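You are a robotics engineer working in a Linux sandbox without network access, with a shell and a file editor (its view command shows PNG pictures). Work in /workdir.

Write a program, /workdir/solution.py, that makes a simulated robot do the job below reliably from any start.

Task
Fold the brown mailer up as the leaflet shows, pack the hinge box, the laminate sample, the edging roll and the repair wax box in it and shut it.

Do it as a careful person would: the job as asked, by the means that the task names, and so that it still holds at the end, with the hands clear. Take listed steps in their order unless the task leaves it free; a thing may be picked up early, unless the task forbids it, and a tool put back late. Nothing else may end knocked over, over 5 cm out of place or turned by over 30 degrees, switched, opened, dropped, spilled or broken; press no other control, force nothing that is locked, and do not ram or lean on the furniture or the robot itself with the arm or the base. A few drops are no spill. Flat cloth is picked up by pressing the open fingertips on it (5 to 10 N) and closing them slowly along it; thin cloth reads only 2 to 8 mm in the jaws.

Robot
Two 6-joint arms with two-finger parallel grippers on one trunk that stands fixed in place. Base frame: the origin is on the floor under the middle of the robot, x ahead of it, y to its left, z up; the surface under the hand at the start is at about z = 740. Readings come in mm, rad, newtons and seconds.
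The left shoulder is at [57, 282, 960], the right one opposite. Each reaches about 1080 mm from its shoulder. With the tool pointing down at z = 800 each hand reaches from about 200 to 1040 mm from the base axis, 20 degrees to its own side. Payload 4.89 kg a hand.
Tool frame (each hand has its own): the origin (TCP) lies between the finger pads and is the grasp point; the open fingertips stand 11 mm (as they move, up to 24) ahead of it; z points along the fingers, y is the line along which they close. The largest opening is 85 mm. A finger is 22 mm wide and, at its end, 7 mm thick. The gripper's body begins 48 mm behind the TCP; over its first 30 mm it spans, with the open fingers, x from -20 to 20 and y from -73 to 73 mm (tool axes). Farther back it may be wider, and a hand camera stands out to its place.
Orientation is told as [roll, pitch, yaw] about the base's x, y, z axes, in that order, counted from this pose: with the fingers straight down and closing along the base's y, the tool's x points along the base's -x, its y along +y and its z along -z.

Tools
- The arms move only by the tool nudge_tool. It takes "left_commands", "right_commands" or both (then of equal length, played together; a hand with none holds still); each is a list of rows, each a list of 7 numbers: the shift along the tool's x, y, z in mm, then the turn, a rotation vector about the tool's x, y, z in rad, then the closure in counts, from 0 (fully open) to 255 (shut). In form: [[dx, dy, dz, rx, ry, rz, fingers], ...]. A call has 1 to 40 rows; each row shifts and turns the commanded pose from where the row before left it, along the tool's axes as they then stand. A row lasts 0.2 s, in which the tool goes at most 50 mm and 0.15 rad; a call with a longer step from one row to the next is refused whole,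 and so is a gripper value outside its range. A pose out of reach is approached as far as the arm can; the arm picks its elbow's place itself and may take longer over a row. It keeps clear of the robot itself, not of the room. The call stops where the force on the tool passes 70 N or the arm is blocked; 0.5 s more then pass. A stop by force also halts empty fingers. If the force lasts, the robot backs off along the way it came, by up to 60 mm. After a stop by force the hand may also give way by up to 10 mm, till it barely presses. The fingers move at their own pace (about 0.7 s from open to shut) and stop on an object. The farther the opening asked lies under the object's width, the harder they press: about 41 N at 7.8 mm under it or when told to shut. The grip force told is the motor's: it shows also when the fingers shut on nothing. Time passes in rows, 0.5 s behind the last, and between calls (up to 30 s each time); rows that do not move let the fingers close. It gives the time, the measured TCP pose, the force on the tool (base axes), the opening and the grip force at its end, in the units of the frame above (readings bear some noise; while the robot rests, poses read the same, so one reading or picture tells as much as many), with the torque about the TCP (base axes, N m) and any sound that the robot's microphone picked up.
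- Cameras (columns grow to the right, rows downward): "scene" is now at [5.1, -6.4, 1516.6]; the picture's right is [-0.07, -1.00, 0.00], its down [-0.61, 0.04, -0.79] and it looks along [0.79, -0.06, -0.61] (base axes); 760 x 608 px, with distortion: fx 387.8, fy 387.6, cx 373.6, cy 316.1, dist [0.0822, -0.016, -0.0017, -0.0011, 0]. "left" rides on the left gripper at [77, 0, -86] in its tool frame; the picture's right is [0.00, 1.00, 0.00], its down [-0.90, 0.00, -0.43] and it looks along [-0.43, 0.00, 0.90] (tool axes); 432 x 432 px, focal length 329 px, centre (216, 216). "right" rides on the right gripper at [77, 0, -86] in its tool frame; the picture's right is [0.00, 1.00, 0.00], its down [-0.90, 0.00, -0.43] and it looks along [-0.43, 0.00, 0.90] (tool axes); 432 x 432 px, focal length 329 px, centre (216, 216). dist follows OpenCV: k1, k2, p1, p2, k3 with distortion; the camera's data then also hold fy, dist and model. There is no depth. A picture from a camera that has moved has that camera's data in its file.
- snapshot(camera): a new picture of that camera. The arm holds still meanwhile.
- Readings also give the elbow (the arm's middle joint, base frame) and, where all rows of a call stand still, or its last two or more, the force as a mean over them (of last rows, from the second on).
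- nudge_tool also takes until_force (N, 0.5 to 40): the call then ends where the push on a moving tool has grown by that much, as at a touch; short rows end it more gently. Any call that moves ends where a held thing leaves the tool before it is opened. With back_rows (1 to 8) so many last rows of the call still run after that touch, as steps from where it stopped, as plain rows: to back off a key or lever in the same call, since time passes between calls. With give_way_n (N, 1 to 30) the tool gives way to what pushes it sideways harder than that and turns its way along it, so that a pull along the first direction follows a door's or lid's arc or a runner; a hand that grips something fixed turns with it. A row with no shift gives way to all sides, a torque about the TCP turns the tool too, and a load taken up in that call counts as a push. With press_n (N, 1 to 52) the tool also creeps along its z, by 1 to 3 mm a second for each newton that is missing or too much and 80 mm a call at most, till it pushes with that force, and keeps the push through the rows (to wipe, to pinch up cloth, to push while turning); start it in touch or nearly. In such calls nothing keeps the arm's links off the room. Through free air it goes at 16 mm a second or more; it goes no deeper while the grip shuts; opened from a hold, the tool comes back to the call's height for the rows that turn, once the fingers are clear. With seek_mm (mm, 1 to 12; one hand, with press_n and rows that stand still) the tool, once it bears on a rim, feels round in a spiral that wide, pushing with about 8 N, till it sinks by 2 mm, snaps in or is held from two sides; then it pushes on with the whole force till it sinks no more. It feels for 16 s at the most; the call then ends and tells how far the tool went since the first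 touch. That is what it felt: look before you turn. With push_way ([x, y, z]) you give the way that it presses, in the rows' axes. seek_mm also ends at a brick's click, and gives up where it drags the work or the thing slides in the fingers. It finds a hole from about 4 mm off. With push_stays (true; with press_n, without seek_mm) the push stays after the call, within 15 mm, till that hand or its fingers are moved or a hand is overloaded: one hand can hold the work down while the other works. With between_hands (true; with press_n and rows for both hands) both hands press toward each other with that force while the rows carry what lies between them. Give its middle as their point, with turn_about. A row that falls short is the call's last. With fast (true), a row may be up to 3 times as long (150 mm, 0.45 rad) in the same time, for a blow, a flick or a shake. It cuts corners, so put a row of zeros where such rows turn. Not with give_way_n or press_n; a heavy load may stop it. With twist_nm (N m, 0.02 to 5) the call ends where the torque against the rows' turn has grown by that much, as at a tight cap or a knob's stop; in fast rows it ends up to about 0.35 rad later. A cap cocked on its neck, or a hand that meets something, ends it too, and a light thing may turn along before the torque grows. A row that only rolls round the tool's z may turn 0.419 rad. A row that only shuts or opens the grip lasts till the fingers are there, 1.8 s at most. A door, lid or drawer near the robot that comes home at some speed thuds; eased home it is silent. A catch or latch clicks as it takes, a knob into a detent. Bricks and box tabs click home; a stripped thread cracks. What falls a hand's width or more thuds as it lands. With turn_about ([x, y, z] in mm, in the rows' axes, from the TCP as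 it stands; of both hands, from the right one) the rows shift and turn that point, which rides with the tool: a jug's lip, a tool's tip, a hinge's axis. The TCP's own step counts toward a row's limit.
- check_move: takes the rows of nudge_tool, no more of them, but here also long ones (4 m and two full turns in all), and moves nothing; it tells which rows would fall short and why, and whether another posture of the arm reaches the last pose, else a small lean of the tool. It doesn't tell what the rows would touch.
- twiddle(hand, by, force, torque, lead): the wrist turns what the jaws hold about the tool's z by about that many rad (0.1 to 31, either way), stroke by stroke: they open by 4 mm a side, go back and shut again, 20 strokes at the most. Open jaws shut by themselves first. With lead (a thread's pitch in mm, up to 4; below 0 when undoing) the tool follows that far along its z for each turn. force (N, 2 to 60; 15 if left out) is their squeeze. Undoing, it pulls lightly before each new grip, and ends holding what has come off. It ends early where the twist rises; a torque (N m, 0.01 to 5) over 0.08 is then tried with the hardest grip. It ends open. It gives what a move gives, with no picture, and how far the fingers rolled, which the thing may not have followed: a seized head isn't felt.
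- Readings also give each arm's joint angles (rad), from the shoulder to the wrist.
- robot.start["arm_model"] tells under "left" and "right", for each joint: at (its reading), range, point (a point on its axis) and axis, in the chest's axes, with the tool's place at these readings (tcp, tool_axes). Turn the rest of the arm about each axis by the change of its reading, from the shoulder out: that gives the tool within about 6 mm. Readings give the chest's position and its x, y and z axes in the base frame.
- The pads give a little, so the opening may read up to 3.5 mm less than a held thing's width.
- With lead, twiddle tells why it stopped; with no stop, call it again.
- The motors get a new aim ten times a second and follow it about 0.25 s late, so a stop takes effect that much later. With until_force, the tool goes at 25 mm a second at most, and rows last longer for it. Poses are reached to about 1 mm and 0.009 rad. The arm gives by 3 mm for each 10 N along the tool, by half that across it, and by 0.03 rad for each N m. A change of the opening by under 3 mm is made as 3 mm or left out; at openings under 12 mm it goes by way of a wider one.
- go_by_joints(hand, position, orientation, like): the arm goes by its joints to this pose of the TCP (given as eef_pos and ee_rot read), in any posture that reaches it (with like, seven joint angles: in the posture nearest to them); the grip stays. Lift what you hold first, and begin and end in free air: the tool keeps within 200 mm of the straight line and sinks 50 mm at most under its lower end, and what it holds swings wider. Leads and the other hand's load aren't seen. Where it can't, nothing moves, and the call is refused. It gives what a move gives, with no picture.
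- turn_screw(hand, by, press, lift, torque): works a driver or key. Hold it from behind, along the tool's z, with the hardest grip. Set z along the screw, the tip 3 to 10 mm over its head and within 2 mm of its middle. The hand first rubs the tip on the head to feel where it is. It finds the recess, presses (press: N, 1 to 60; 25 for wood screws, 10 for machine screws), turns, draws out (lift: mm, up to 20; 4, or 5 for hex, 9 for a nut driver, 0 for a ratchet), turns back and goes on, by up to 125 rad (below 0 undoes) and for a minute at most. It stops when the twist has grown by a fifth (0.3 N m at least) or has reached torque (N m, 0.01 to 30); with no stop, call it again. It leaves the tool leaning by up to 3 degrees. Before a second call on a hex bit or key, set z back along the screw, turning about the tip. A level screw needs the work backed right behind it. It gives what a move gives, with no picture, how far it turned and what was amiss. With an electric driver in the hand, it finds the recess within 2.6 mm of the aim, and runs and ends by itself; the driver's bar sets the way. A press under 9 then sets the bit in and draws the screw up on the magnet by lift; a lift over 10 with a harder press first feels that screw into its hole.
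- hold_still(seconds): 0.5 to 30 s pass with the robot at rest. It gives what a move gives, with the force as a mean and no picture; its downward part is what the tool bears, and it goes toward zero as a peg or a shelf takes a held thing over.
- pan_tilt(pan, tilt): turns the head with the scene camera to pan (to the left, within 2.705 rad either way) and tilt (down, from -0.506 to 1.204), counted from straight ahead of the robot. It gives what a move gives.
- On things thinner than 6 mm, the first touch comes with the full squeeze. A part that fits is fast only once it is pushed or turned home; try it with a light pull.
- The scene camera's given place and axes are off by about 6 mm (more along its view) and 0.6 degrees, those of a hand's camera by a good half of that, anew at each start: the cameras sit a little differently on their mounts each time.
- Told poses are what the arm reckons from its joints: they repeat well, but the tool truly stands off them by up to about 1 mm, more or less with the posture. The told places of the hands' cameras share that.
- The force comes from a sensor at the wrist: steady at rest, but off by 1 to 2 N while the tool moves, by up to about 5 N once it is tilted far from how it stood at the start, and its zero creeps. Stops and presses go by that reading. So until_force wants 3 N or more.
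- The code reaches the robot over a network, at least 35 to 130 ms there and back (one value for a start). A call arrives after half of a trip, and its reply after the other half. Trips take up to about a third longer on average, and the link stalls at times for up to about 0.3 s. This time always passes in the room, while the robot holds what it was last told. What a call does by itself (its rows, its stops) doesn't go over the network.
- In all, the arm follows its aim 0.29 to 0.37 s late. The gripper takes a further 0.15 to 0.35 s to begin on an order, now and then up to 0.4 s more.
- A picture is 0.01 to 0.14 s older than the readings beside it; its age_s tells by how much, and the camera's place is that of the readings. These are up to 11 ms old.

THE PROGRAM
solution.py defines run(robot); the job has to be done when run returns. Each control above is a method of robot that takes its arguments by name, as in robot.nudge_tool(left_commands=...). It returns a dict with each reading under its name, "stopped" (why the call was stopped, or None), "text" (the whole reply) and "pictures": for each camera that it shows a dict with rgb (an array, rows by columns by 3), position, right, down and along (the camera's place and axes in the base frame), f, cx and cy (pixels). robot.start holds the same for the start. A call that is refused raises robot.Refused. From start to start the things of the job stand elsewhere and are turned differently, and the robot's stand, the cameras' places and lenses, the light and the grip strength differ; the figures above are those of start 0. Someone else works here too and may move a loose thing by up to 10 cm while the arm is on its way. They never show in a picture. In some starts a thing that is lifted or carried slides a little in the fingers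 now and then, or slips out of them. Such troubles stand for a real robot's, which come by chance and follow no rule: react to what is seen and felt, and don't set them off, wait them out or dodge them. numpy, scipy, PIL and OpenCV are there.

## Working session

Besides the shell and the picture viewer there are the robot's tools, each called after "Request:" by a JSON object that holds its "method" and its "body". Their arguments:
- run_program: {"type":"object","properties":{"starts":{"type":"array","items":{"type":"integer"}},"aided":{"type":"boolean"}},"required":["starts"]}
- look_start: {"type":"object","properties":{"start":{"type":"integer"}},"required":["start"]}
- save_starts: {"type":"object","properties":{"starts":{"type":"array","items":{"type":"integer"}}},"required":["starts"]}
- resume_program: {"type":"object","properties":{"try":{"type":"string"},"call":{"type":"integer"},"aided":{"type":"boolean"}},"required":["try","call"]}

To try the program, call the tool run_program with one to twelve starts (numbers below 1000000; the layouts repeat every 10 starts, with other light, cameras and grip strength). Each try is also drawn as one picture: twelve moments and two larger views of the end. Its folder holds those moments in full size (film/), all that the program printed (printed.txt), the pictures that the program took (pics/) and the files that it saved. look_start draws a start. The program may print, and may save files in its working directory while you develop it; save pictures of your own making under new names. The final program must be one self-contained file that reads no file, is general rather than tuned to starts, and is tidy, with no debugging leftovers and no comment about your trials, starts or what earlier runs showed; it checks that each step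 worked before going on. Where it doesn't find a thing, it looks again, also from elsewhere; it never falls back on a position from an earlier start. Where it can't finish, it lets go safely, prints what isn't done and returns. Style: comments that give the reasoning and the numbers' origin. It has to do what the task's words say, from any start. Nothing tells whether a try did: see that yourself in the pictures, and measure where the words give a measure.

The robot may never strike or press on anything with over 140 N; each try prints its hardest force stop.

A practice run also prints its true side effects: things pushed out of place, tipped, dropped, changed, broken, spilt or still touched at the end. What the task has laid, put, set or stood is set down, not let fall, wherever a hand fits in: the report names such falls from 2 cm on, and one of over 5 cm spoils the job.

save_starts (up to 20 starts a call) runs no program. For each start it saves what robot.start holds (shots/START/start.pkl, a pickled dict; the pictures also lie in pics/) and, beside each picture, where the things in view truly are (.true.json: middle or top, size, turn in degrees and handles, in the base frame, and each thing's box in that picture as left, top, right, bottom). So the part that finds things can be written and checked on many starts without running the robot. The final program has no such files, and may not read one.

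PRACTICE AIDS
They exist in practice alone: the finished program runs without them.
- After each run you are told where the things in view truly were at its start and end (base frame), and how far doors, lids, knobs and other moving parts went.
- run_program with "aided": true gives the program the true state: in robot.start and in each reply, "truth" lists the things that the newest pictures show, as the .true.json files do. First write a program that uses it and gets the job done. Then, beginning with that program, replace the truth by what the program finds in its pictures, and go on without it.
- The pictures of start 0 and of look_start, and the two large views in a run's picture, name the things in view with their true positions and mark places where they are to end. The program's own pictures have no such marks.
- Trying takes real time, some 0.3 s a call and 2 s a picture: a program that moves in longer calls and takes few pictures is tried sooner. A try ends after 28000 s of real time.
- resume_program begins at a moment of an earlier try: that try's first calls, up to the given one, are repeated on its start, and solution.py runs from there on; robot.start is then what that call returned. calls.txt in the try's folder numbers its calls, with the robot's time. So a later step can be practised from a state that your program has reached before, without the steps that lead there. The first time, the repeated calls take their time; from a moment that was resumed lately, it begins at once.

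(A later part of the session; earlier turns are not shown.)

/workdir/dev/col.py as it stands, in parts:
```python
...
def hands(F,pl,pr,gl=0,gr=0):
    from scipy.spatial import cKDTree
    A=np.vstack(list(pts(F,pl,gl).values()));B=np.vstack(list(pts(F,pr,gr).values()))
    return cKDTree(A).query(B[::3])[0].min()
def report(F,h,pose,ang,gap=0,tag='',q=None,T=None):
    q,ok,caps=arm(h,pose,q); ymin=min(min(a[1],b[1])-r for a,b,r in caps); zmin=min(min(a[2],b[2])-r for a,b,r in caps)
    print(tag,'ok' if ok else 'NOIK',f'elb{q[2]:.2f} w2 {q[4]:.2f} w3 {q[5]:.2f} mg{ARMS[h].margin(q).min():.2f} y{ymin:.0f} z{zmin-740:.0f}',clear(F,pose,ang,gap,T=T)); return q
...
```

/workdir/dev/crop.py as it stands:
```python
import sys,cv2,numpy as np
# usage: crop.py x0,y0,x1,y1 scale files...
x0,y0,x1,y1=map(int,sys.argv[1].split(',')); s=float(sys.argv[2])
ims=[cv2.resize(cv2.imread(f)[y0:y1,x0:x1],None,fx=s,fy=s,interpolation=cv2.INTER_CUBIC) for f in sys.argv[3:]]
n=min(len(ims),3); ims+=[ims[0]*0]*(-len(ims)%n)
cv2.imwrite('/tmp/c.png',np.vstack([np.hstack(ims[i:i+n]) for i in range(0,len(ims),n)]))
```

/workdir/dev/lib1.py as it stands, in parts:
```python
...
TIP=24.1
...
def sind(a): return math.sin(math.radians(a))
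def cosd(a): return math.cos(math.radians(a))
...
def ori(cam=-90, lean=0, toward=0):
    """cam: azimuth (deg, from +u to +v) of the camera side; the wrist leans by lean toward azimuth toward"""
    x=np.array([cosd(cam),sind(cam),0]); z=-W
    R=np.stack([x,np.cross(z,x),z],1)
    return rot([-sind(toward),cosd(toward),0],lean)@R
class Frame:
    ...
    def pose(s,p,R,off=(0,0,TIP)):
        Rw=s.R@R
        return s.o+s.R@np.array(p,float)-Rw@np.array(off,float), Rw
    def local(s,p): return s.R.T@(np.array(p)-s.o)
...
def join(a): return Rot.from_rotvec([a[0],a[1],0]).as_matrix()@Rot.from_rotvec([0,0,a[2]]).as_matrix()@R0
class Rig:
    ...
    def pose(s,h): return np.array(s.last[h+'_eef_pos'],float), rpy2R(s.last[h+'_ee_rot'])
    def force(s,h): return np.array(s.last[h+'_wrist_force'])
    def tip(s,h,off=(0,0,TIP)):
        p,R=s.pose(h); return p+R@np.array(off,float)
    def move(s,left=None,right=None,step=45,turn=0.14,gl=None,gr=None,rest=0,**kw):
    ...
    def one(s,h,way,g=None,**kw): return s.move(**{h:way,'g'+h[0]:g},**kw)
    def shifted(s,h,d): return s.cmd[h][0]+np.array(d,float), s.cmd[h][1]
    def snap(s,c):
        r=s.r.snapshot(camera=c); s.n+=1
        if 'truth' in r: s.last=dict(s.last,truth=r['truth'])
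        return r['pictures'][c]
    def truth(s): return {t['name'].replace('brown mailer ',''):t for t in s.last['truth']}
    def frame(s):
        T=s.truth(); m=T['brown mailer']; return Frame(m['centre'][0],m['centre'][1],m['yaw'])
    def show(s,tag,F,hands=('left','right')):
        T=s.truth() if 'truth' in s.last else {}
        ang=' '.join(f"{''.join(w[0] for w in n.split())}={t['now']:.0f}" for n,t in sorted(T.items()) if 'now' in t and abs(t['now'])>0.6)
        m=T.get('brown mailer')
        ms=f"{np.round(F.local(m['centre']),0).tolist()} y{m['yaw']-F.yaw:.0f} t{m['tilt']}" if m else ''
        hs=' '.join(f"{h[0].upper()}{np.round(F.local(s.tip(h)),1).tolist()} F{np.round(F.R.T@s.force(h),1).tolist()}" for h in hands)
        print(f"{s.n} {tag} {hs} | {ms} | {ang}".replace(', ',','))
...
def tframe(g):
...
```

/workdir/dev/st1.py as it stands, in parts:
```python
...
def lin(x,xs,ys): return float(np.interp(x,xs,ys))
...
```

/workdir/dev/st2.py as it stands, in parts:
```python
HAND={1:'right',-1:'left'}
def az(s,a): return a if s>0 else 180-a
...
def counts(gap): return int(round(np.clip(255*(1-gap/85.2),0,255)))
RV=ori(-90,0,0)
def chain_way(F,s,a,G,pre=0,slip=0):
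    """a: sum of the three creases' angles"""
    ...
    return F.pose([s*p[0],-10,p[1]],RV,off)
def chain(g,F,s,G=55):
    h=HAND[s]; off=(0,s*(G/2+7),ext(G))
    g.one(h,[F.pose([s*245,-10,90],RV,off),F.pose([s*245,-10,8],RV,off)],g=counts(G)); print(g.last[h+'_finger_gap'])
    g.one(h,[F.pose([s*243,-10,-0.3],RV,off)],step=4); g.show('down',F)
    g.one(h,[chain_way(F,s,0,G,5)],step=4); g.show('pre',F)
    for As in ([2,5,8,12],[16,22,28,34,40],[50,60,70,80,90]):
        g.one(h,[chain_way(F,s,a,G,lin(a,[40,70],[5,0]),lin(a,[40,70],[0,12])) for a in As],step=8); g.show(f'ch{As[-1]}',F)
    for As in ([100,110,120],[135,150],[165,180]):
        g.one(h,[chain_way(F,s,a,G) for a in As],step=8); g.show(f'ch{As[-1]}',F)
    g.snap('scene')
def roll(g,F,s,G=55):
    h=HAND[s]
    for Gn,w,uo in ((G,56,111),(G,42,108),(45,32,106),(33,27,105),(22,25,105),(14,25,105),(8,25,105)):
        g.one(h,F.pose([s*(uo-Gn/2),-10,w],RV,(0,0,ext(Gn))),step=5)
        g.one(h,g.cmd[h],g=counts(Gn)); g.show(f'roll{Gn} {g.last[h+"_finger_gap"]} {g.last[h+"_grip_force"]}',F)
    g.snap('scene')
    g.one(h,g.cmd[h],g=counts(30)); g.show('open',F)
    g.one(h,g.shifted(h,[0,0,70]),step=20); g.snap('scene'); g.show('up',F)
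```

```bash
cd /workdir; python3 - <<'E'
s=open('dev/st2.py').read()
a=s.index('def chain(g'); b=s.index('def roll')
s=s[:a]+'''def chain(g,F,s,G=55):
    h=HAND[s]; off=(0,s*7,TIP)
    g.one(h,[F.pose([s*245,-10,90],RV,off),F.pose([s*245,-10,8],RV,off)],g=255)
    g.one(h,[F.pose([s*243,-10,-0.3],RV,off)],step=4); g.show('down',F)
    g.one(h,[chain_way(F,s,0,0,5)],step=4); g.show('pre',F)
    for As in ([2,5,8,12],[16,22,28],[34,40],[50,60,70,80,90]):
        g.one(h,[chain_way(F,s,a,0,lin(a,[40,70],[5,0]),lin(a,[40,70],[0,12])) for a in As],step=8); g.show(f'ch{As[-1]}',F)
    for As in ([100,110,120],[135,150],[165,180]):
        g.one(h,[chain_way(F,s,a,0) for a in As],step=8); g.show(f'ch{As[-1]}',F)
    g.snap('scene')
    for Gn in (12,26,40,55):
        g.one(h,chain_way(F,s,180,Gn),g=counts(Gn),step=4); g.show(f'open{Gn}',F)
'''+s[b:]
open('dev/st2.py','w').write(s)
s=open('dev/lib1.py').read()
s=s.replace('''    def truth(s): return {t['name'].replace('brown mailer ',''):t for t in s.last['truth']}''','''    def truth(s): return {t['name'].replace('brown mailer ',''):t for t in s.last['truth']}
    def ang(s,*names):
        T=s.truth(); return [T[n]['now'] if n in T else None for n in names]''')
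open('dev/lib1.py','w').write(s)
E
cat > dev/run.py <<'E'
def run(robot):
    g=Rig(robot); g.snap('scene')
    F=tframe(g); print(F.o,F.yaw)
    chain(g,F,1); roll(g,F,1)
E
./mk
```

```text
(no output)
```

Request:
{"method": "resume_program", "body": {"try": "017_start4", "call": 74, "aided": true}}

```text
start 4: the program ran to its end; ended at 180 s after 34 calls; force stops 0; side effects: spares mailer is still touched; picture: runs/018_start4/film.png
truly, at the start (base frame, mm): brown mailer middle [745.0, 28.0, 741.0], turned -101.0 degrees; hinge box middle [750.0, 361.0, 749.0], turned -165.0 degrees; brown mailer inside top [749.0, 28.0, 743.0], turned -101.0 degrees; laminate sample middle [797.0, -330.0, 749.0], turned -84.0 degrees; edging roll middle [701.0, -380.0, 749.0], turned 41.0 degrees; repair wax box middle [930.0, 274.0, 748.0], turned 171.0 degrees; brown mailer left front ear middle [678.0, 173.0, 741.0], turned to -0.0 degrees (shut 90.0, open 0.0); brown mailer left wall top middle [778.0, 195.0, 741.0], turned to 0.0 degrees (shut 90.0, open 0.0); brown mailer left outer wall middle [771.0, 161.0, 741.0], turned to 0.0 degrees (shut 90.0, open 0.0); brown mailer left inner wall middle [784.0, 229.0, 741.0], turned to 0.0 degrees (shut 90.0, open 0.0); brown mailer front wall middle [652.0, 47.0, 741.0], turned to 0.0 degrees (shut 90.0, open 0.0); brown mailer right inner wall middle [706.0, -172.0, 741.0], turned to 0.0 degrees (shut 90.0, open 0.0); brown mailer right wall top middle [713.0, -138.0, 741.0], turned to 0.0 degrees (shut 90.0, open 0.0); brown mailer left back ear middle [862.0, 137.0, 741.0], turned to 0.0 degrees (shut 90.0, open 0.0); brown mailer right outer wall middle [719.0, -104.0, 741.0], turned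 to 0.0 degrees (shut 90.0, open 0.0); brown mailer right back ear middle [813.0, -116.0, 741.0], turned to 0.0 degrees (shut 90.0, open 0.0)
truly, at the end (base frame, mm): brown mailer middle [703.0, 11.0, 741.0], turned -80.0 degrees; hinge box middle [750.0, 361.0, 749.0], turned -165.0 degrees; brown mailer inside top [707.0, 12.0, 743.0], turned -80.0 degrees; laminate sample middle [797.0, -330.0, 749.0], turned -84.0 degrees; edging roll middle [701.0, -380.0, 749.0], turned 41.0 degrees; brown mailer front wall middle [635.0, -1.0, 772.0], turned to 79.9 degrees (shut 90.0, open 0.0); brown mailer right lid wing middle [803.0, -77.0, 868.0], turned to 58.3 degrees (shut 90.0, open 0.0); brown mailer back wall middle [776.0, 24.0, 772.0], turned to 72.1 degrees (shut 90.0, open 0.0); brown mailer left outer wall middle [680.0, 144.0, 742.0], turned to 0.1 degrees (shut 90.0, open 0.0); brown mailer right front ear middle [679.0, -107.0, 776.0], turned to 64.7 degrees (shut 90.0, open 0.0); brown mailer right back ear middle [768.0, -87.0, 779.0], turned to 74.4 degrees (shut 90.0, open 0.0); brown mailer left back ear middle [756.0, 151.0, 769.0], turned to -6.0 degrees (shut 90.0, open 0.0); brown mailer left front ear middle [604.0, 123.0, 770.0], turned to -18.1 degrees (shut 90.0, open 0.0); brown mailer right outer wall middle [726.0, -122.0, 741.0], turned to -0.0 degrees (shut 90.0, open 0.0); brown mailer left wall top middle [674.0, 179.0, 742.0], turned to -0.4 degrees (shut 90.0, open 0.0); brown mailer right wall top middle [732.0, -156.0, 742.0], turned to 0.2 degrees (shut 90.0, open 0.0)
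truly, parts that move: brown mailer left front ear turns from 90 (shut) to 0 (open) degrees: -0 at the start, -18.1 to -0 on the way, -18.1 at the end; brown mailer left wall top turns from 90 (shut) to 0 (open) degrees: 0 at the start, -0.5 to 0.3 on the way, -0.4 at the end; brown mailer left outer wall turns from 90 (shut) to 0 (open) degrees: 0 at the start, 0 to 3.5 on the way, 0.1 at the end; brown mailer left inner wall turns from 90 (shut) to 0 (open) degrees: 0 at the start, 0 to 0.6 on the way, 0.4 at the end; brown mailer front wall turns from 90 (shut) to 0 (open) degrees: 0 at the start, 0 to 92.2 on the way, 79.9 at the end; brown mailer right inner wall turns from 90 (shut) to 0 (open) degrees: 0 at the start, -0.2 to 8.6 on the way, 0.5 at the end; brown mailer right wall top turns from 90 (shut) to 0 (open) degrees: 0 at the start, -0.1 to 8.8 on the way, 0.2 at the end; brown mailer left back ear turns from 90 (shut) to 0 (open) degrees: 0 at the start, -6.5 to 0 on the way, -6 at the end
[0.2,0.5,-0.2] | [0.0,0.0,1.0] y-0 t0 | bw=72 fw=74 lbe=-6 lfe=-18 l=1 rbe=74 rfe=75 rlw=58
10 ch150 L[-35.2,0.1,3.2] F[-2.3,1.3,33.1] R[66.0,-9.7,92.7] F[-0.3,-0.3,0.3] | [0.0,0.0,1.0] y-0 t0 | bw=72 fw=74 lbe=-6 lfe=-18 l=1 rbe=74 rfe=75 rlw=58
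11 ch180 L[-35.2,0.1,3.2] F[-2.1,1.1,33.7] R[58.2,-9.8,67.5] F[-0.5,0.6,-0.1] | [0.0,0.0,1.0] y-0 t0 | bw=72 fw=74 lbe=-6 lfe=-18 rbe=74 rfe=75 rlw=58 row=1
13 open12 L[-35.2,0.1,3.2] F[-2.4,1.7,33.0] R[64.3,-9.7,67.1] F[-0.7,-0.0,0.0] | [0.0,0.0,1.0] y-0 t0 | bw=72 fw=74 lbe=-6 lfe=-18 l=1 rbe=74 rfe=75 rlw=58 row=1
14 open26 L[-35.2,0.1,3.2] F[-2.5,1.2,33.9] R[70.5,-9.4,67.0] F[-0.3,-0.6,-1.4] | [0.0,0.0,1.0] y-0 t0 | bw=72 fw=74 lbe=-6 lfe=-18 rbe=74 rfe=75 rlw=58 row=1
15 open40 L[-35.2,0.1,3.2] F[-2.2,1.1,33.3] R[77.8,-9.4,65.8] F[-0.5,0.6,-0.7] | [0.0,0.0,1.0] y-0 t0 | bw=72 fw=74 lbe=-6 lfe=-18 rbe=74 rfe=75 rlw=58 row=1
16 open55 L[-35.2,0.1,3.2] F[-2.5,1.3,33.3] R[86.3,-9.3,62.6] F[-0.8,-0.0,-0.1] | [0.0,0.0,1.0] y-0 t0 | bw=72 fw=74 lbe=-6 lfe=-18 rbe=74 rfe=75 rlw=58 row=1
18 roll55 55.6 1.8 L[-35.2,0.1,3.2] F[-2.1,1.2,33.5] R[84.7,-7.9,54.1] F[1.0,4.9,5.6] | [0.0,0.0,1.0] y-0 t0 | bw=72 fw=77 lbe=-6 lfe=-18 rbe=74 rfe=74 rlw=58 row=1
20 roll55 56.0 4.3 L[-35.4,-1.3,3.1] F[-4.4,-2.4,34.9] R[82.8,-4.2,44.4] F[3.0,13.2,11.4] | [-0.0,-3.0,1.0] y-1 t0 | bw=72 fw=88 lbe=-6 lfe=-18 rbe=74 rfe=75 rlw=58
22 roll45 45.5 0.1 L[-35.4,-2.3,3.3] F[-4.3,-4.2,35.1] R[83.9,-10.0,28.5] F[-0.1,-0.4,0.0] | [1.0,-4.0,1.0] y-2 t0 | bw=72 fw=81 lbe=-6 lfe=-18 rbe=74 rfe=70 rlw=58
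24 roll33 33.6 0.1 L[-35.4,-2.2,3.3] F[-4.7,-3.8,35.1] R[88.7,-9.6,25.5] F[0.0,0.0,-0.3] | [1.0,-4.0,1.0] y-2 t0 | bw=72 fw=80 lbe=-6 lfe=-18 rbe=74 rfe=70 rlw=58
26 roll22 22.4 0.0 L[-35.3,-2.2,3.3] F[-4.4,-4.3,35.3] R[94.6,-9.6,24.6] F[-0.8,0.9,-0.7] | [1.0,-4.0,1.0] y-2 t0 | bw=72 fw=80 lbe=-6 lfe=-18 rbe=74 rfe=70 rlw=58
28 roll14 14.3 0.1 L[-35.3,-2.2,3.3] F[-4.4,-3.8,35.2] R[98.9,-9.7,24.5] F[-0.8,0.1,-1.2] | [1.0,-4.0,1.0] y-2 t0 | bw=72 fw=80 lbe=-6 lfe=-18 rbe=74 rfe=70 rlw=58
30 roll8 7.3 0.1 L[-35.3,-2.1,3.3] F[-4.4,-4.1,35.0] R[102.1,-9.9,24.0] F[0.2,-0.0,-0.1] | [1.0,-4.0,1.0] y-2 t0 | bw=72 fw=80 lbe=-6 lfe=-18 rbe=74 rfe=70 rlw=58
32 open L[-35.3,-2.1,3.3] F[-4.3,-3.8,35.2] R[101.7,-10.0,24.4] F[-1.0,-0.3,-1.1] | [1.0,-4.0,1.0] y-2 t0 | bw=72 fw=80 lbe=-6 lfe=-18 rbe=74 rfe=65 rlw=58
34 up L[-35.3,-2.1,3.3] F[-4.6,-3.9,34.9] R[101.8,-9.8,94.3] F[-0.2,-0.3,-0.8] | [1.0,-4.0,1.0] y-2 t0 | bw=72 fw=80 lbe=-6 lfe=-18 rbe=74 rfe=65 rlw=58
```

```bash
cd /workdir; head -9 runs/018_start4/printed.txt | cut -c1-220
```

```text
[706.60986703  12.2861668  740.        ] -77.95548070816564
3 down L[-35.2,0.2,3.2] F[-2.5,1.2,33.6] R[250.1,-10.3,-0.1] F[0.4,0.4,0.4] | [0.0,0.0,1.0] y-0 t0 | bw=72 fw=74 lbe=-6 lfe=-18 rfe=75
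4 pre L[-35.2,0.2,3.2] F[-2.9,1.2,33.7] R[239.2,-10.1,0.0] F[8.5,1.0,0.2] | [0.0,0.0,1.0] y-0 t0 | bw=72 fw=74 lbe=-6 lfe=-18 rfe=75
5 ch12 L[-35.2,0.2,3.2] F[-2.6,1.4,33.0] R[235.5,-10.1,25.3] F[6.2,-1.3,1.1] | [0.0,0.0,1.0] y-0 t0 | bw=72 fw=74 lbe=-6 lfe=-18 rfe=75 riw=9 row=3 rwt=9
6 ch28 L[-35.3,0.2,3.2] F[-2.8,1.8,33.2] R[221.4,-10.2,57.8] F[-0.2,0.4,-0.1] | [0.0,0.0,1.0] y-0 t0 | bw=72 fw=74 lbe=-6 lfe=-18 rfe=75 row=1
7 ch40 L[-35.3,0.2,3.2] F[-2.0,1.7,33.1] R[207.1,-10.2,79.7] F[-0.2,0.0,-0.8] | [0.0,0.0,1.0] y-0 t0 | bw=72 fw=74 lbe=-6 lfe=-18 rfe=75 row=1
8 ch90 L[-35.2,0.2,3.2] F[-1.9,1.8,33.2] R[112.4,-9.3,117.4] F[-0.6,-0.2,-0.6] | [0.0,0.0,1.0] y-0 t0 | bw=72 fw=74 lbe=-6 lfe=-18 rbe=74 rfe=75 rlw=58 row=1
9 ch120 L[-35.2,0.1,3.2] F[-2.2,1.0,33.5] R[85.3,-9.5,111.9] F[0.2,0.5,-0.2] | [0.0,0.0,1.0] y-0 t0 | bw=72 fw=74 lbe=-6 lfe=-18 l=1 rbe=74 rfe=75 rlw=58
10 ch150 L[-35.2,0.1,3.2] F[-2.3,1.3,33.1] R[66.0,-9.7,92.7] F[-0.3,-0.3,0.3] | [0.0,0.0,1.0] y-0 t0 | bw=72 fw=74 lbe=-6 lfe=-18 l=1 rbe=74 rfe=75 rlw=58
```

```bash
cd /workdir; python3 - <<'E'
s=open('dev/st2.py').read()
a=s.index('def chain(g'); b=s.index('def roll')
s=s[:a]+'''def chain(g,F,s,G=55):
    h=HAND[s]; off=(0,s*7,TIP)
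    def at(u,w,lean): return F.pose([s*u,-10,w],ori(-90,lean,az(s,0)),off)
    g.one(h,[at(245,90,0),at(245,8,0)],g=255)
    g.one(h,[at(243,-0.3,0)],step=4); g.show('down',F)
    g.one(h,[at(229,-0.3,0)],step=4); g.show('pre',F)
    g.one(h,[at(229,4,3),at(228.5,9,15),at(228,14,30),at(227.5,17,45)],step=3); g.show('lean',F)
    g.one(h,[at(222,16,45),at(208,22,45)],step=4); g.show('under',F)
    for As in ([20,30,40],[50,60,70,80,90]):
        g.one(h,[at(103.4+110*cosd(a)+1.5*sind(a),110*sind(a),lin(a,[40,90],[45,10])) for a in As],step=8); g.show(f'ch{As[-1]}',F)
    for As in ([100,110,120],[135,150],[165,180]):
        g.one(h,[chain_way(F,s,a,0) for a in As],step=8); g.show(f'ch{As[-1]}',F)
    g.snap('scene')
    for Gn in (12,26,40,55):
        g.one(h,chain_way(F,s,180,Gn),g=counts(Gn),step=4); g.show(f'open{Gn}',F)
'''+s[b:]
open('dev/st2.py','w').write(s)
s=open('dev/lib1.py').read()
s=s.replace("hs=' '.join(f\"{h[0].upper()}{np.round(F.local(s.tip(h)),1).tolist()} F{np.round(F.R.T@s.force(h),1).tolist()}\" for h in hands)","hs=' '.join(f\"{h[0].upper()}{np.round(F.local(s.tip(h))).astype(int).tolist()} F{np.round(F.R.T@s.force(h),1).tolist()}\" for h in hands)")
s=s.replace("abs(t['now'])>0.6","abs(t['now'])>1.6")
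s=s.replace("{np.round(F.local(m['centre']),0).tolist()}","{np.round(F.local(m['centre'])).astype(int).tolist()}")
open('dev/lib1.py','w').write(s)
E
./mk
```

```text
(no output)
```

Request:
{"method": "resume_program", "body": {"try": "017_start4", "call": 74, "aided": true}}

```text
start 4: the program ran to its end; ended at 194 s after 34 calls; force stops 0; side effects: spares mailer is still touched; spares mailer right inner is still touched; picture: runs/019_start4/film.png
truly, at the start (base frame, mm): brown mailer middle [745.0, 28.0, 741.0], turned -101.0 degrees; hinge box middle [750.0, 361.0, 749.0], turned -165.0 degrees; brown mailer inside top [749.0, 28.0, 743.0], turned -101.0 degrees; laminate sample middle [797.0, -330.0, 749.0], turned -84.0 degrees; edging roll middle [701.0, -380.0, 749.0], turned 41.0 degrees; repair wax box middle [930.0, 274.0, 748.0], turned 171.0 degrees; brown mailer left front ear middle [678.0, 173.0, 741.0], turned to -0.0 degrees (shut 90.0, open 0.0); brown mailer left wall top middle [778.0, 195.0, 741.0], turned to 0.0 degrees (shut 90.0, open 0.0); brown mailer left outer wall middle [771.0, 161.0, 741.0], turned to 0.0 degrees (shut 90.0, open 0.0); brown mailer left inner wall middle [784.0, 229.0, 741.0], turned to 0.0 degrees (shut 90.0, open 0.0); brown mailer front wall middle [652.0, 47.0, 741.0], turned to 0.0 degrees (shut 90.0, open 0.0); brown mailer right inner wall middle [706.0, -172.0, 741.0], turned to 0.0 degrees (shut 90.0, open 0.0); brown mailer right wall top middle [713.0, -138.0, 741.0], turned to 0.0 degrees (shut 90.0, open 0.0); brown mailer left back ear middle [862.0, 137.0, 741.0], turned to 0.0 degrees (shut 90.0, open 0.0); brown mailer right outer wall middle [719.0,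 -104.0, 741.0], turned to 0.0 degrees (shut 90.0, open 0.0); brown mailer right back ear middle [813.0, -116.0, 741.0], turned to 0.0 degrees (shut 90.0, open 0.0)
truly, at the end (base frame, mm): brown mailer middle [708.0, 6.0, 741.0], turned -77.0 degrees; hinge box middle [750.0, 361.0, 749.0], turned -165.0 degrees; brown mailer inside top [712.0, 7.0, 743.0], turned -77.0 degrees; laminate sample middle [797.0, -330.0, 749.0], turned -84.0 degrees; edging roll middle [701.0, -380.0, 749.0], turned 41.0 degrees; brown mailer right inner wall middle [726.0, -76.0, 804.0], turned to 89.1 degrees (shut 90.0, open 0.0); brown mailer right wall top middle [733.0, -107.0, 807.0], turned to 24.4 degrees (shut 90.0, open 0.0); brown mailer right outer wall middle [732.0, -101.0, 773.0], turned to 78.3 degrees (shut 90.0, open 0.0); brown mailer right front ear middle [690.0, -102.0, 776.0], turned to 86.9 degrees (shut 90.0, open 0.0); brown mailer right back ear middle [770.0, -84.0, 776.0], turned to 86.8 degrees (shut 90.0, open 0.0); brown mailer front wall middle [640.0, -9.0, 772.0], turned to 80.3 degrees (shut 90.0, open 0.0); brown mailer back wall middle [776.0, 21.0, 773.0], turned to 79.7 degrees (shut 90.0, open 0.0); brown mailer right lid wing middle [796.0, -82.0, 870.0], turned to 58.0 degrees (shut 90.0, open 0.0); brown mailer left outer wall middle [678.0, 138.0, 742.0], turned to 0.4 degrees (shut 90.0, open 0.0); brown mailer left back ear middle [750.0, 147.0, 771.0], turned to -6.0 degrees (shut 90.0, open 0.0); brown mailer left front ear middle [604.0, 113.0, 770.0], turned to -18.1 degrees (shut 90.0, open 0.0)
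truly, parts that move: brown mailer left front ear turns from 90 (shut) to 0 (open) degrees: -0 at the start, -18.1 to -0 on the way, -18.1 at the end; brown mailer left wall top turns from 90 (shut) to 0 (open) degrees: 0 at the start, -0.4 to 0 on the way, -0.4 at the end; brown mailer left outer wall turns from 90 (shut) to 0 (open) degrees: 0 at the start, 0 to 0.4 on the way, 0.4 at the end; brown mailer left inner wall turns from 90 (shut) to 0 (open) degrees: 0 at the start, 0 to 0 on the way, 0 at the end; brown mailer front wall turns from 90 (shut) to 0 (open) degrees: 0 at the start, 0 to 80.3 on the way, 80.3 at the end; brown mailer right inner wall turns from 90 (shut) to 0 (open) degrees: 0 at the start, 0 to 118.6 on the way, 89.1 at the end; brown mailer right wall top turns from 90 (shut) to 0 (open) degrees: 0 at the start, 0 to 38.3 on the way, 24.4 at the end; brown mailer left back ear turns from 90 (shut) to 0 (open) degrees: 0 at the start, -6 to 0 on the way, -6 at the end
0,3] F[-7.9,0.4,34.6] R[66,-10,94] F[0.2,0.7,1.7] | [-3,0,1] y-0 t0 | bw=69 fw=73 lbe=-6 lfe=-18 rbe=90 rfe=90 riw=49 rlw=58 row=89 rwt=13
11 ch180 L[-37,0,3] F[-8.3,1.0,34.6] R[58,-10,68] F[0.3,0.3,1.5] | [-3,0,1] y-0 t0 | bw=69 fw=73 lbe=-6 lfe=-18 rbe=93 rfe=93 riw=82 rlw=58 row=91 rwt=14
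13 open12 L[-37,0,3] F[-8.1,0.8,34.8] R[64,-10,69] F[-1.9,-0.4,2.4] | [-3,0,1] y-0 t0 | bw=69 fw=73 lbe=-6 lfe=-18 rbe=87 rfe=88 riw=89 rlw=58 row=84 rwt=12
14 open26 L[-37,0,3] F[-7.8,1.2,34.7] R[69,-10,69] F[-4.4,0.9,4.2] | [-3,0,1] y-0 t0 | bw=70 fw=73 lbe=-6 lfe=-18 rbe=86 rfe=87 riw=91 rlw=58 row=82 rwt=10
15 open40 L[-37,0,3] F[-7.5,1.3,34.3] R[76,-10,68] F[-4.5,-0.5,6.3] | [-3,0,1] y-0 t0 | bw=70 fw=73 lbe=-6 lfe=-18 rbe=86 rfe=86 riw=92 rlw=58 row=81 rwt=10
16 open55 L[-37,0,3] F[-7.7,1.1,34.6] R[84,-10,66] F[-5.5,0.5,5.3] | [-3,0,1] y-0 t0 | bw=70 fw=73 lbe=-6 lfe=-18 rbe=86 rfe=86 riw=93 rlw=58 row=80 rwt=9
18 roll55 58.1 11.7 L[-37,0,3] F[-6.9,2.3,33.6] R[81,-9,62] F[-5.9,-3.7,21.8] | [-3,0,1] y-0 t0 | bw=70 fw=73 lbe=-6 lfe=-18 rbe=92 rfe=88 riw=95 rlw=58 row=84 rwt=7
20 roll55 60.5 15.5 L[-37,0,3] F[-5.8,3.1,32.5] R[72,-9,54] F[-17.6,-4.4,32.7] | [-2,0,1] y-0 t0 | bw=73 fw=73 lbe=-6 lfe=-18 rbe=108 rfe=99 riw=97 rlw=58 row=93 rwt=4
22 roll45 53.5 22.0 L[-36,0,3] F[-2.0,4.3,30.4] R[71,-9,51] F[-27.4,-5.9,42.9] | [-1,1,1] y-0 t0 | bw=75 fw=73 lbe=-6 lfe=-18 rbe=106 rfe=102 riw=102 rlw=58 row=93 rwt=3
24 roll33 53.9 22.3 L[-36,0,3] F[-2.2,4.7,30.6] R[76,-9,51] F[-25.3,-7.4,47.7] | [0,0,1] y-0 t0 | bw=76 fw=73 lbe=-6 lfe=-18 rbe=97 rfe=92 riw=107 rlw=58 row=89 rwt=2
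26 roll22 54.9 23.1 L[-34,0,3] F[1.7,4.0,30.2] R[79,-8,45] F[-30.9,-3.8,39.6] | [1,0,1] y-0 t0 | bw=77 fw=74 lbe=-6 lfe=-18 rbe=92 rfe=89 riw=114 rlw=58 row=89 rwt=2
28 roll14 49.7 11.1 L[-31,-1,3] F[8.6,1.8,31.6] R[89,-9,29] F[-25.3,4.0,9.2] | [6,0,1] y1 t0 | bw=78 fw=77 lbe=-6 lfe=-18 rbe=89 rfe=89 riw=113 rlw=58 row=89 rwt=27
30 roll8 39.2 8.5 L[-31,-1,3] F[9.0,1.9,31.4] R[95,-9,30] F[-17.1,0.6,11.4] | [6,0,1] y1 t0 | bw=80 fw=80 lbe=-6 lfe=-18 rbe=89 rfe=89 riw=114 rlw=58 row=89 rwt=38
32 open L[-31,-1,3] F[8.3,1.5,31.7] R[93,-9,33] F[-3.2,-0.0,3.8] | [6,0,1] y1 t0 | bw=80 fw=80 lbe=-6 lfe=-18 rbe=89 rfe=89 riw=113 rlw=58 row=89 rwt=38
STOP 33 stopped in row 3 (right hand): the held thing left the tool; the commanded pose is now the measured one
34 up L[-31,-1,4] F[-1.6,0.0,4.1] R[102,-10,65] F[0.5,-0.3,0.1] | [6,0,1] y1 t0 | bw=80 fw=80 lbe=-6 lfe=-18 rbe=87 rfe=87 riw=89 rlw=58 row=78 rwt=24
```

```bash
cd /workdir; head -10 runs/019_start4/printed.txt | cut -c1-220; ls runs/019_start4/pics;  python3 dev/crop.py 300,250,430,380 4 runs/019_start4/pics/*_scene.png
```

```text
[706.60986703  12.2861668  740.        ] -77.95548070816564
3 down L[-35,0,3] F[-2.5,1.2,33.6] R[250,-10,0] F[0.4,0.4,0.4] | [0,0,1] y-0 t0 | bw=72 fw=74 lbe=-6 lfe=-18 rfe=75
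4 pre L[-35,0,3] F[-2.3,1.5,33.5] R[239,-10,0] F[8.2,0.3,0.9] | [0,0,1] y-0 t0 | bw=72 fw=74 lbe=-6 lfe=-18 rbe=74 rfe=75
5 lean L[-35,0,3] F[-3.5,0.8,34.0] R[235,-10,12] F[5.4,-0.2,-1.1] | [0,0,1] y-0 t0 | bw=72 fw=74 lbe=-6 lfe=-18 rfe=75 riw=7 rwt=7
6 under L[-37,0,3] F[-9.1,1.0,34.2] R[225,-9,23] F[26.8,-1.5,11.3] | [-3,0,1] y-0 t0 | bw=72 fw=74 lbe=-6 lfe=-18 rbe=74 rfe=75 riw=18 rwt=10
7 ch40 L[-37,0,3] F[-7.8,1.0,34.5] R[194,-10,66] F[2.3,1.2,-0.6] | [-3,0,1] y-0 t0 | bw=72 fw=74 lbe=-6 lfe=-18 rbe=74 rfe=75 riw=40 row=14 rwt=14
8 ch90 L[-37,0,3] F[-7.1,0.6,34.6] R[113,-10,109] F[1.5,1.1,0.7] | [-3,0,1] y-0 t0 | bw=71 fw=73 lbe=-6 lfe=-18 rbe=78 rfe=79 riw=46 rlw=58 row=61 rwt=13
9 ch120 L[-37,0,3] F[-7.7,0.7,34.4] R[86,-10,113] F[1.0,-0.1,0.6] | [-3,0,1] y-0 t0 | bw=69 fw=73 lbe=-6 lfe=-18 rbe=84 rfe=85 riw=42 rlw=58 row=77 rwt=11
10 ch150 L[-37,0,3] F[-7.9,0.4,34.6] R[66,-10,94] F[0.2,0.7,1.7] | [-3,0,1] y-0 t0 | bw=69 fw=73 lbe=-6 lfe=-18 rbe=90 rfe=90 riw=49 rlw=58 row=89 rwt=13
11 ch180 L[-37,0,3] F[-8.3,1.0,34.6] R[58,-10,68] F[0.3,0.3,1.5] | [-3,0,1] y-0 t0 | bw=69 fw=73 lbe=-6 lfe=-18 rbe=93 rfe=93 riw=82 rlw=58 row=91 rwt=14
101_scene.json
101_scene.png
114_scene.json
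114_scene.png
136_scene.json
136_scene.png
139_scene.json
139_scene.png
```

View /tmp/c.png

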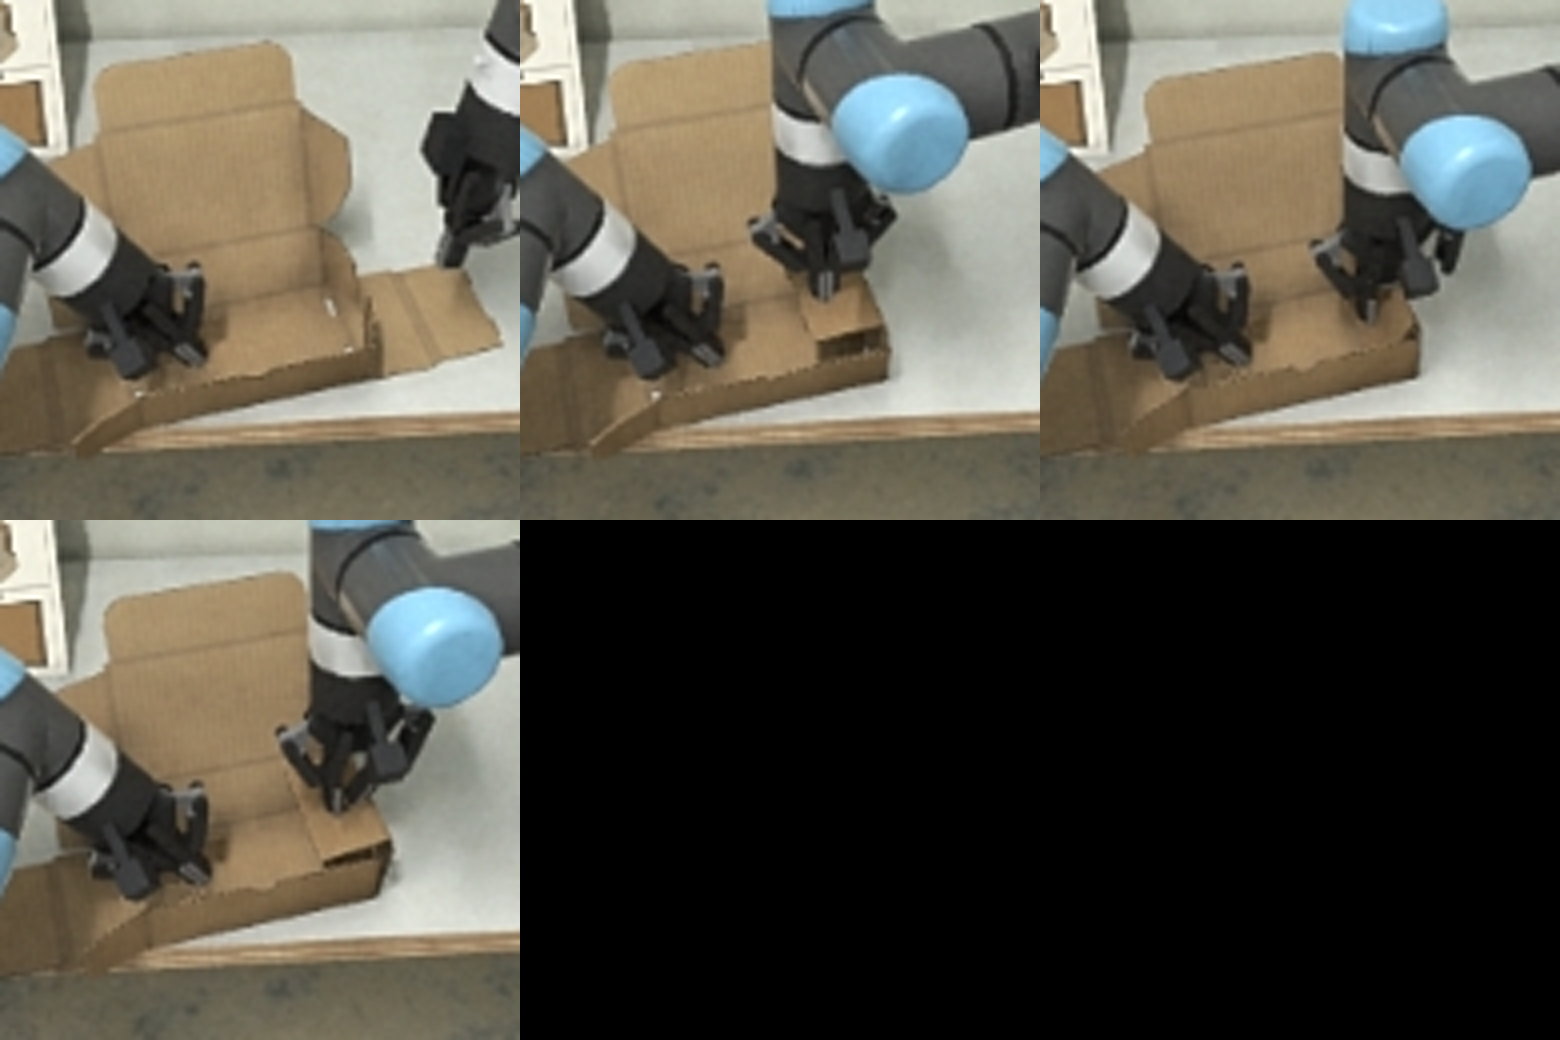

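```bash
cd /workdir/dev; cat > st1.py <<'E'
HAND={1:'right',-1:'left'}
def az(s,a): return a if s>0 else 180-a
def ext(gap): return math.sqrt(56.8**2-(gap/2-5.4)**2)-43+10.6
def counts(gap): return int(round(np.clip(255*(1-gap/85.2),0,255)))
def panel(F,hinge,out,th,r,R,along=(0,0,0),gap=0):
    """tip against the outer face of a panel that hinges at `hinge`, lies along `out` when flat and is raised by th"""
    out=np.array(out,float); d=out*cosd(th)+W*sind(th); n=out*sind(th)-W*cosd(th)
    p=np.array(hinge,float)+along+d*r+n*(1.5+gap+11*abs(n@R[:,0])+7*abs(n@R[:,1]))
    return F.pose(p,R)
def lin(x,xs,ys): return float(np.interp(x,xs,ys))
def hold(g,F,h,u,v,R,depth=20,gap=0):
    low=3+11*abs(R[2,0])+(7+gap/2)*abs(R[2,1]); o=(0,0,ext(gap))
    g.one(h,[F.pose([u,v,low+8],R,o)],step=30)
    g.one(h,[F.pose([u,v,low],R,o),F.pose([u,v-0.2*depth,low-depth],R,o)],step=5)
def release(g,h,dz=90):
    p,R=g.cmd[h]; m=g.pose(h)[0]
    for way,step in (([(m+[0,0,5],R)],8),([(m+[0,0,dz],R)],40)):
        while g.one(h,way,step=step)['stopped']: pass
RLOW=ori(-90,58,-90); RSCOOP=ori(180,50,0); OPEN=(0,0,10.6)
def bw_way(F,th):
    R=ori(180,lin(th,[95,135],[50,30]),lin(th,[90,110],[0,35]))
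    return panel(F,(0,64,1.5),V,th,lin(th,[115,135,150],[135,50,45]),R,U*lin(th,[95,130],[72,40]),gap=lin(th,[0,60,90,100,120],[0,0,5,5,0]))
def fw_way(F,th):
    R=ori(-90,lin(th,[20,90],[45,25]),lin(th,[20,90],[-90,-40]))
    return panel(F,(0,-64,1.5),-V,th,lin(th,[120,155],[48,43]),R,U*32)
def back_wall(g,F):
    P=F.pose; RS=RSCOOP; RL=ori(-90,25,-90)
    g.move(left=[P([0,-112,80],RL,OPEN),P([0,-112,14],RL,OPEN)],right=[P([175,199,130],RS)],gl=0,gr=255)
    g.move(left=[P([0,-112,7],RL,OPEN),P([0,-111,-6],RL,OPEN),P([0,-107,-20],RL,OPEN)],step=5); g.show('seesaw',F)
    g.move(right=[P([175,199,55],RS),P([130,199,13],RS),P([105,199,13],RS)],step=15); g.show('under',F)
    g.move(left=[P([0,-111,-6],RL,OPEN),P([0,-112,15],RL,OPEN)],step=5); g.show('let go',F)
    g.move(left=[P([0,-100,50],RL,OPEN),P([0,-10,45],RLOW,OPEN)]); g.move(left=P([0,-10,22],RLOW,OPEN),step=6)
    hold(g,F,'left',0,-10,RLOW,gap=85); g.show('hold',F)
    g.move(right=P([72,199,13],RS),step=10); g.show('in',F)
    for ths in ([10,20,30,40],[50,60,70,80,90],[100,105,110,115,120,125,130,135],[142,150],[155],[140,130,120,110,100,90,80,70]):
        g.move(right=[bw_way(F,t) for t in ths],step=12); g.show(f'bw{ths[-1]}',F)
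    g.move(right=g.shifted('right',F.R@[100,10,20]),step=25); g.show('out',F)
    release(g,'left')
def rhold(s): return ori(-90,30,az(s,-8))
def base_hold(g,F,s):
    h=HAND[s]; g.one(h,F.pose([s*70,0,110],rhold(s)),g=255); hold(g,F,h,s*25,18,rhold(s))
def front_wall(g,F):
    P=F.pose; R=ori(-90,45,-90)
    g.move(right=[P([220,20,200],RSCOOP),(P([32,-160,100],R)),P([32,-150,-25],R)])
    for ths in ([-22,-10,0,15,30,45,60,75,90],[105,120,135],[145,155],[140,120,100,80,65]):
        g.move(right=[fw_way(F,t) for t in ths],step=8); g.show(f'fw{ths[-1]}',F)
    g.move(right=g.shifted('right',F.R@[0,-10,70]),step=25); g.show('out',F)
E
cat > st2.py <<'E'
def ear_way(F,s,f,ph,th=77):
    if f>0: R=ori(az(s,lin(ph,[30,100],[0,-70])),lin(ph,[60,130],[35,25]),az(s,lin(ph,[0,90,130],[0,-50,-80])))
    else: R=ori(az(s,lin(ph,[0,120],[-90,-20])),lin(ph,[40,130],[15,8]),az(s,-20))
    d=np.array([s*cosd(ph),-f*sind(ph),0]); n=np.array([s*sind(ph),f*cosd(ph),0])
    p=np.array([100*s,f*(64+30/math.tan(math.radians(th))),26])+44*d+n*(1.5+11*abs(n@R[:,0])+7*abs(n@R[:,1]))
    return F.pose(p,R)
def ear(g,F,s,f,start=-35):
    h=HAND[s]; p,R=ear_way(F,s,f,start)
    g.one(h,[F.pose([s*200,0,130],R)]*(f>0)+[(p+F.R@[s*60,0,70],R)],g=255); g.one(h,[(p+F.R@[s*50,0,0],R),(p,R)],step=25)
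    g.one(h,[ear_way(F,s,f,a) for a in range(start+15,91,15)],step=15); g.show('ear90',F)
    g.one(h,[ear_way(F,s,f,a) for a in (105,120,135,150)],step=15); g.show('ear150',F)
    g.one(h,[ear_way(F,s,f,a) for a in (130,110,90,70)],step=25)
    g.one(h,g.shifted(h,F.R@[s*40,-15*(f>0),80])); g.show('earout',F)
RV=ori(-90,0,0); RF=ori(-90,45,-90)
def raise_way(F,s,a):
    k=1.5+15.5*cosd(a)+9*sind(a)
    p=np.array([s*(103.4+52*cosd(a)+k*sind(a)),-65.5,1.5+52*sind(a)-k*cosd(a)])
    return F.pose(p,RF,(0,0,TIP-8))
def raise_side(g,F,s,a0=-8):
    h=HAND[s]; p,R=raise_way(F,s,a0)
    g.one(h,[(p+F.R@[0,-50,110],R),(p+F.R@[0,-40,0],R)],g=255); g.one(h,(p,R),step=12); g.show('under',F)
    g.one(h,[raise_way(F,s,a) for a in np.linspace(a0,50,6)],step=8); g.show('raise50',F)
    g.one(h,[raise_way(F,s,a) for a in (60,70,80,90)],step=8); g.show('raise90',F)
def leave_side(g,F,s):
    h=HAND[s]; g.one(h,[raise_way(F,s,a) for a in (75,60,45,30)],step=15); g.show('left',F)
def chain_way(F,s,c,G):
    off=(0,s*(G/2+7),ext(G)); c1=min(90,c); r=lin(c,[0,90],[46,44])
    p=np.array([103.4-6.8*sind(c1)-r*sind(c)+1.5*cosd(c),64.4+6.8*cosd(c1)+r*cosd(c)+1.5*sind(c)])
    return F.pose([s*p[0],-5,p[1]],RV,off)
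def roll(g,F,s,G=55):
    h=HAND[s]
    g.one(h,[F.pose([s*120,-55,105],RF),F.pose([s*142,-5,112],RV)],step=15); g.show('slid',F)
    g.one(h,g.cmd[h],g=counts(G)); g.show('opened',F)
    for As in ([0,10,20,30],[45,60],[75,90]):
        g.one(h,[chain_way(F,s,a,G) for a in As],step=8); g.show(f'ch{As[-1]}',F)
    for Gn,w,uo in ((G,56,111),(G,42,108),(45,32,106),(33,27,105),(22,25,105),(14,25,105),(8,25,105)):
        g.one(h,F.pose([s*(uo-Gn/2),-5,w],RV,(0,0,ext(Gn))),step=5)
        g.one(h,g.cmd[h],g=counts(Gn)); g.show(f'roll{Gn} {g.last[h+"_finger_gap"]} {g.last[h+"_grip_force"]}',F)
        if abs(g.force(h)[2])>25: break
    g.snap('scene')
    g.one(h,g.cmd[h],g=counts(30)); g.show('open',F)
    release(g,h); g.snap('scene'); g.show('up',F)
def ear_press(g,F,s):
    h=HAND[s]; R=ori(az(s,0),0,0)
    def at(G,w): return F.pose([s*107,0,w],R,(0,0,ext(G)))
    g.one(h,[at(85,110),at(85,75)],g=0)
    for G,w in ((85,64),(77,61),(69,58),(61,55),(55,48)):
        g.one(h,at(G,w),g=counts(G),step=3); g.show(f'press{G}',F)
E
cat > /tmp/t.py <<'E'
import sys; sys.path.insert(0,'/workdir/dev')
from col import *
exec(open('/workdir/dev/st1.py').read());exec(open('/workdir/dev/st2.py').read())
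F=Frame(663,0,-90); P=F.pose
for x in (600,663):
  F=Frame(x,0,-90); P=F.pose
  hl=P([0,-10,12.3],RLOW,OPEN)
  for th in (135,146): report(F,'left',hl,{'bw':th},gap=85,tag=f'low{th} {hands(F,hl,bw_way(F,th),85):.0f}')
  report(F,'right',(P([32,-160,100],RF)),{}); report(F,'right',(P([32,-150,-25],RF)),{})
hl=P([-25,18,10],rhold(-1))
for a in ({'bw':82,'fw':125},{'bw':82,'fw':148,'lfe':-30}): report(F,'left',hl,a,tag=f'hold {hands(F,hl,fw_way(F,150)):.0f}')
q=None
for f,n in ((1,'rbe'),(-1,'rfe')):
  for ph in (-35,0,30,60,75,90,120,150):
    q=report(F,'right',ear_way(F,1,f,ph),{'bw':82,'fw':80,'rlw':30,'rbe':75,n:ph},tag=f'{n}{ph} {hands(F,hl,ear_way(F,1,f,ph)):.0f}',q=q)
for a in (-8,30,60,90):
    q=report(F,'right',raise_way(F,1,a),{'bw':75,'fw':75,'rbe':85,'rfe':85,'row':max(a,0)},tag=f'raise{a}',q=q)
hl=P([-107,0,60],ori(180,0,0),(0,0,ext(55)))
report(F,'left',hl,{'bw':92,'fw':92,'lbe':75,'lfe':75},gap=55,tag=f"press {hands(F,hl,chain_way(F,1,90,55),55,55):.0f}")
report(F,'right',chain_way(F,1,90,55),{'bw':92,'fw':92,'rlw':30},gap=55)
E
python3 /tmp/t.py
```

```text
low135 37 ok elb1.92 w2 2.12 w3 0.40 mg0.84 y-45 z20 pad-base:-0 pad-table:3 fin-base:6 fin-table:9 body-l:11 cam-fw:3 cam-table:-24
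low146 28 ok elb1.92 w2 2.12 w3 0.40 mg0.84 y-45 z20 pad-base:-0 pad-table:3 fin-base:6 fin-table:9 body-l:-1 body-tf:-1 cam-fw:3 cam-table:-24
 ok elb2.31 w2 2.10 w3 0.63 mg0.55 y-322 z146 
 ok elb2.25 w2 2.09 w3 0.61 mg0.61 y-235 z21 pad-table:-33 fin-table:-26 link-table:-10 body-table:12 cam-table:-23
low135 37 ok elb1.79 w2 2.07 w3 0.35 mg0.90 y-45 z19 pad-base:-0 pad-table:3 fin-base:6 fin-table:9 body-l:11 cam-fw:3 cam-table:-24
low146 28 ok elb1.79 w2 2.07 w3 0.35 mg0.90 y-45 z19 pad-base:-0 pad-table:3 fin-base:6 fin-table:9 body-l:-1 body-tf:-1 cam-fw:3 cam-table:-24
 ok elb2.22 w2 2.04 w3 0.53 mg0.64 y-324 z146 
 ok elb2.15 w2 2.03 w3 0.52 mg0.71 y-253 z21 pad-table:-33 fin-table:-26 link-table:-10 body-table:12 cam-table:-23
hold 42 ok elb1.68 w2 1.08 w3 0.26 mg1.18 y44 z75 pad-base:3 pad-table:6 fin-base:6 fin-table:9 body-l:11 body-llw:11
hold 42 ok elb1.68 w2 1.08 w3 0.26 mg1.18 y44 z75 pad-base:3 pad-table:6 fin-base:6 fin-table:9 link-fw:6 body-l:11 body-llw:11
rbe-35 158 ok elb1.45 w2 0.96 w3 -1.56 mg1.11 y-469 z86 pad-rbe:-1 fin-rbe:-1
rbe0 161 ok elb1.56 w2 0.96 w3 -1.59 mg1.17 y-482 z86 pad-rbe:-0 fin-rbe:-1
rbe30 156 ok elb1.76 w2 0.99 w3 -1.52 mg1.10 y-477 z86 pad-rbe:3 fin-rbe:-1
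rbe60 141 ok elb1.91 w2 1.09 w3 -0.90 mg0.95 y-451 z86 pad-rbe:1 fin-rbe:-0
rbe75 125 ok elb1.93 w2 1.20 w3 -0.60 mg0.93 y-431 z88 pad-rbe:1 fin-rbe:-0
rbe90 99 ok elb1.93 w2 1.31 w3 -0.30 mg0.93 y-415 z91 pad-rbe:-0 fin-rbe:-1
rbe120 55 ok elb1.86 w2 1.56 w3 -0.06 mg1.00 y-380 z95 pad-rbe:-1 fin-rbe:-0
rbe150 27 ok elb1.76 w2 1.64 w3 -0.02 mg1.10 y-363 z96 pad-rbe:-1 fin-rbe:2
rfe-35 144 ok elb2.09 w2 1.35 w3 0.21 mg0.77 y-421 z104 pad-rfe:-1 fin-rfe:-1 link-rfe:12
rfe0 141 ok elb2.05 w2 1.34 w3 0.17 mg0.82 y-428 z104 pad-rfe:0 fin-rfe:3 link-rfe:11
rfe30 138 ok elb1.99 w2 1.34 w3 -0.15 mg0.88 y-427 z104 pad-rfe:2 fin-rfe:4 link-rfe:10
rfe60 129 ok elb1.90 w2 1.37 w3 -0.43 mg0.96 y-420 z105 pad-rfe:1 fin-rfe:3 link-rfe:8
rfe75 116 ok elb1.86 w2 1.39 w3 -0.56 mg1.01 y-414 z105 pad-rfe:1 fin-rfe:2 link-rfe:7
rfe90 100 ok elb1.81 w2 1.41 w3 -0.70 mg1.05 y-407 z106 pad-rfe:-0 fin-rfe:1 link-rfe:5
rfe120 73 ok elb1.75 w2 1.45 w3 -0.95 mg1.11 y-393 z107 pad-rfe:-1 fin-rfe:-1 link-rfe:3
rfe150 57 ok elb1.75 w2 1.46 w3 -0.91 mg1.12 y-382 z107 pad-rfe:-1 fin-fw:5 fin-rfe:-1 link-fw:3 link-rfe:3
raise-8 ok elb2.20 w2 1.81 w3 0.24 mg0.67 y-356 z19 pad-row:4 pad-rwt:9 pad-table:-35 fin-row:7 fin-rwt:10 fin-riw:12 fin-table:-28 link-table:-12 body-table:10 cam-table:-25
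raise30 ok elb2.23 w2 1.80 w3 0.24 mg0.63 y-361 z51 pad-row:0 pad-rwt:6 pad-riw:9 pad-table:-3 fin-row:2 fin-rwt:11 fin-table:4 cam-table:7
raise60 ok elb2.23 w2 1.82 w3 0.26 mg0.64 y-359 z78 pad-row:1 pad-rwt:4 pad-riw:7 fin-row:-0 fin-rwt:7 fin-riw:11
raise90 ok elb2.18 w2 1.86 w3 0.31 mg0.68 y-347 z94 pad-fw:5 pad-rfe:3 pad-row:2 pad-rwt:2 pad-riw:4 fin-fw:-1 fin-rfe:-1 fin-row:-1 fin-rwt:2 fin-riw:6
press 71 ok elb1.58 w2 1.57 w3 -1.29 mg1.28 y62 z138 pad-lfe:-1 pad-lbe:-1 fin-l:6 fin-lfe:4 fin-lbe:4 fin-llw:-0 link-l:-0 link-llw:-1
 ok elb1.56 w2 1.57 w3 0.31 mg1.30 y-380 z144 body-l:6 body-tf:5 body-rlw:-1
```

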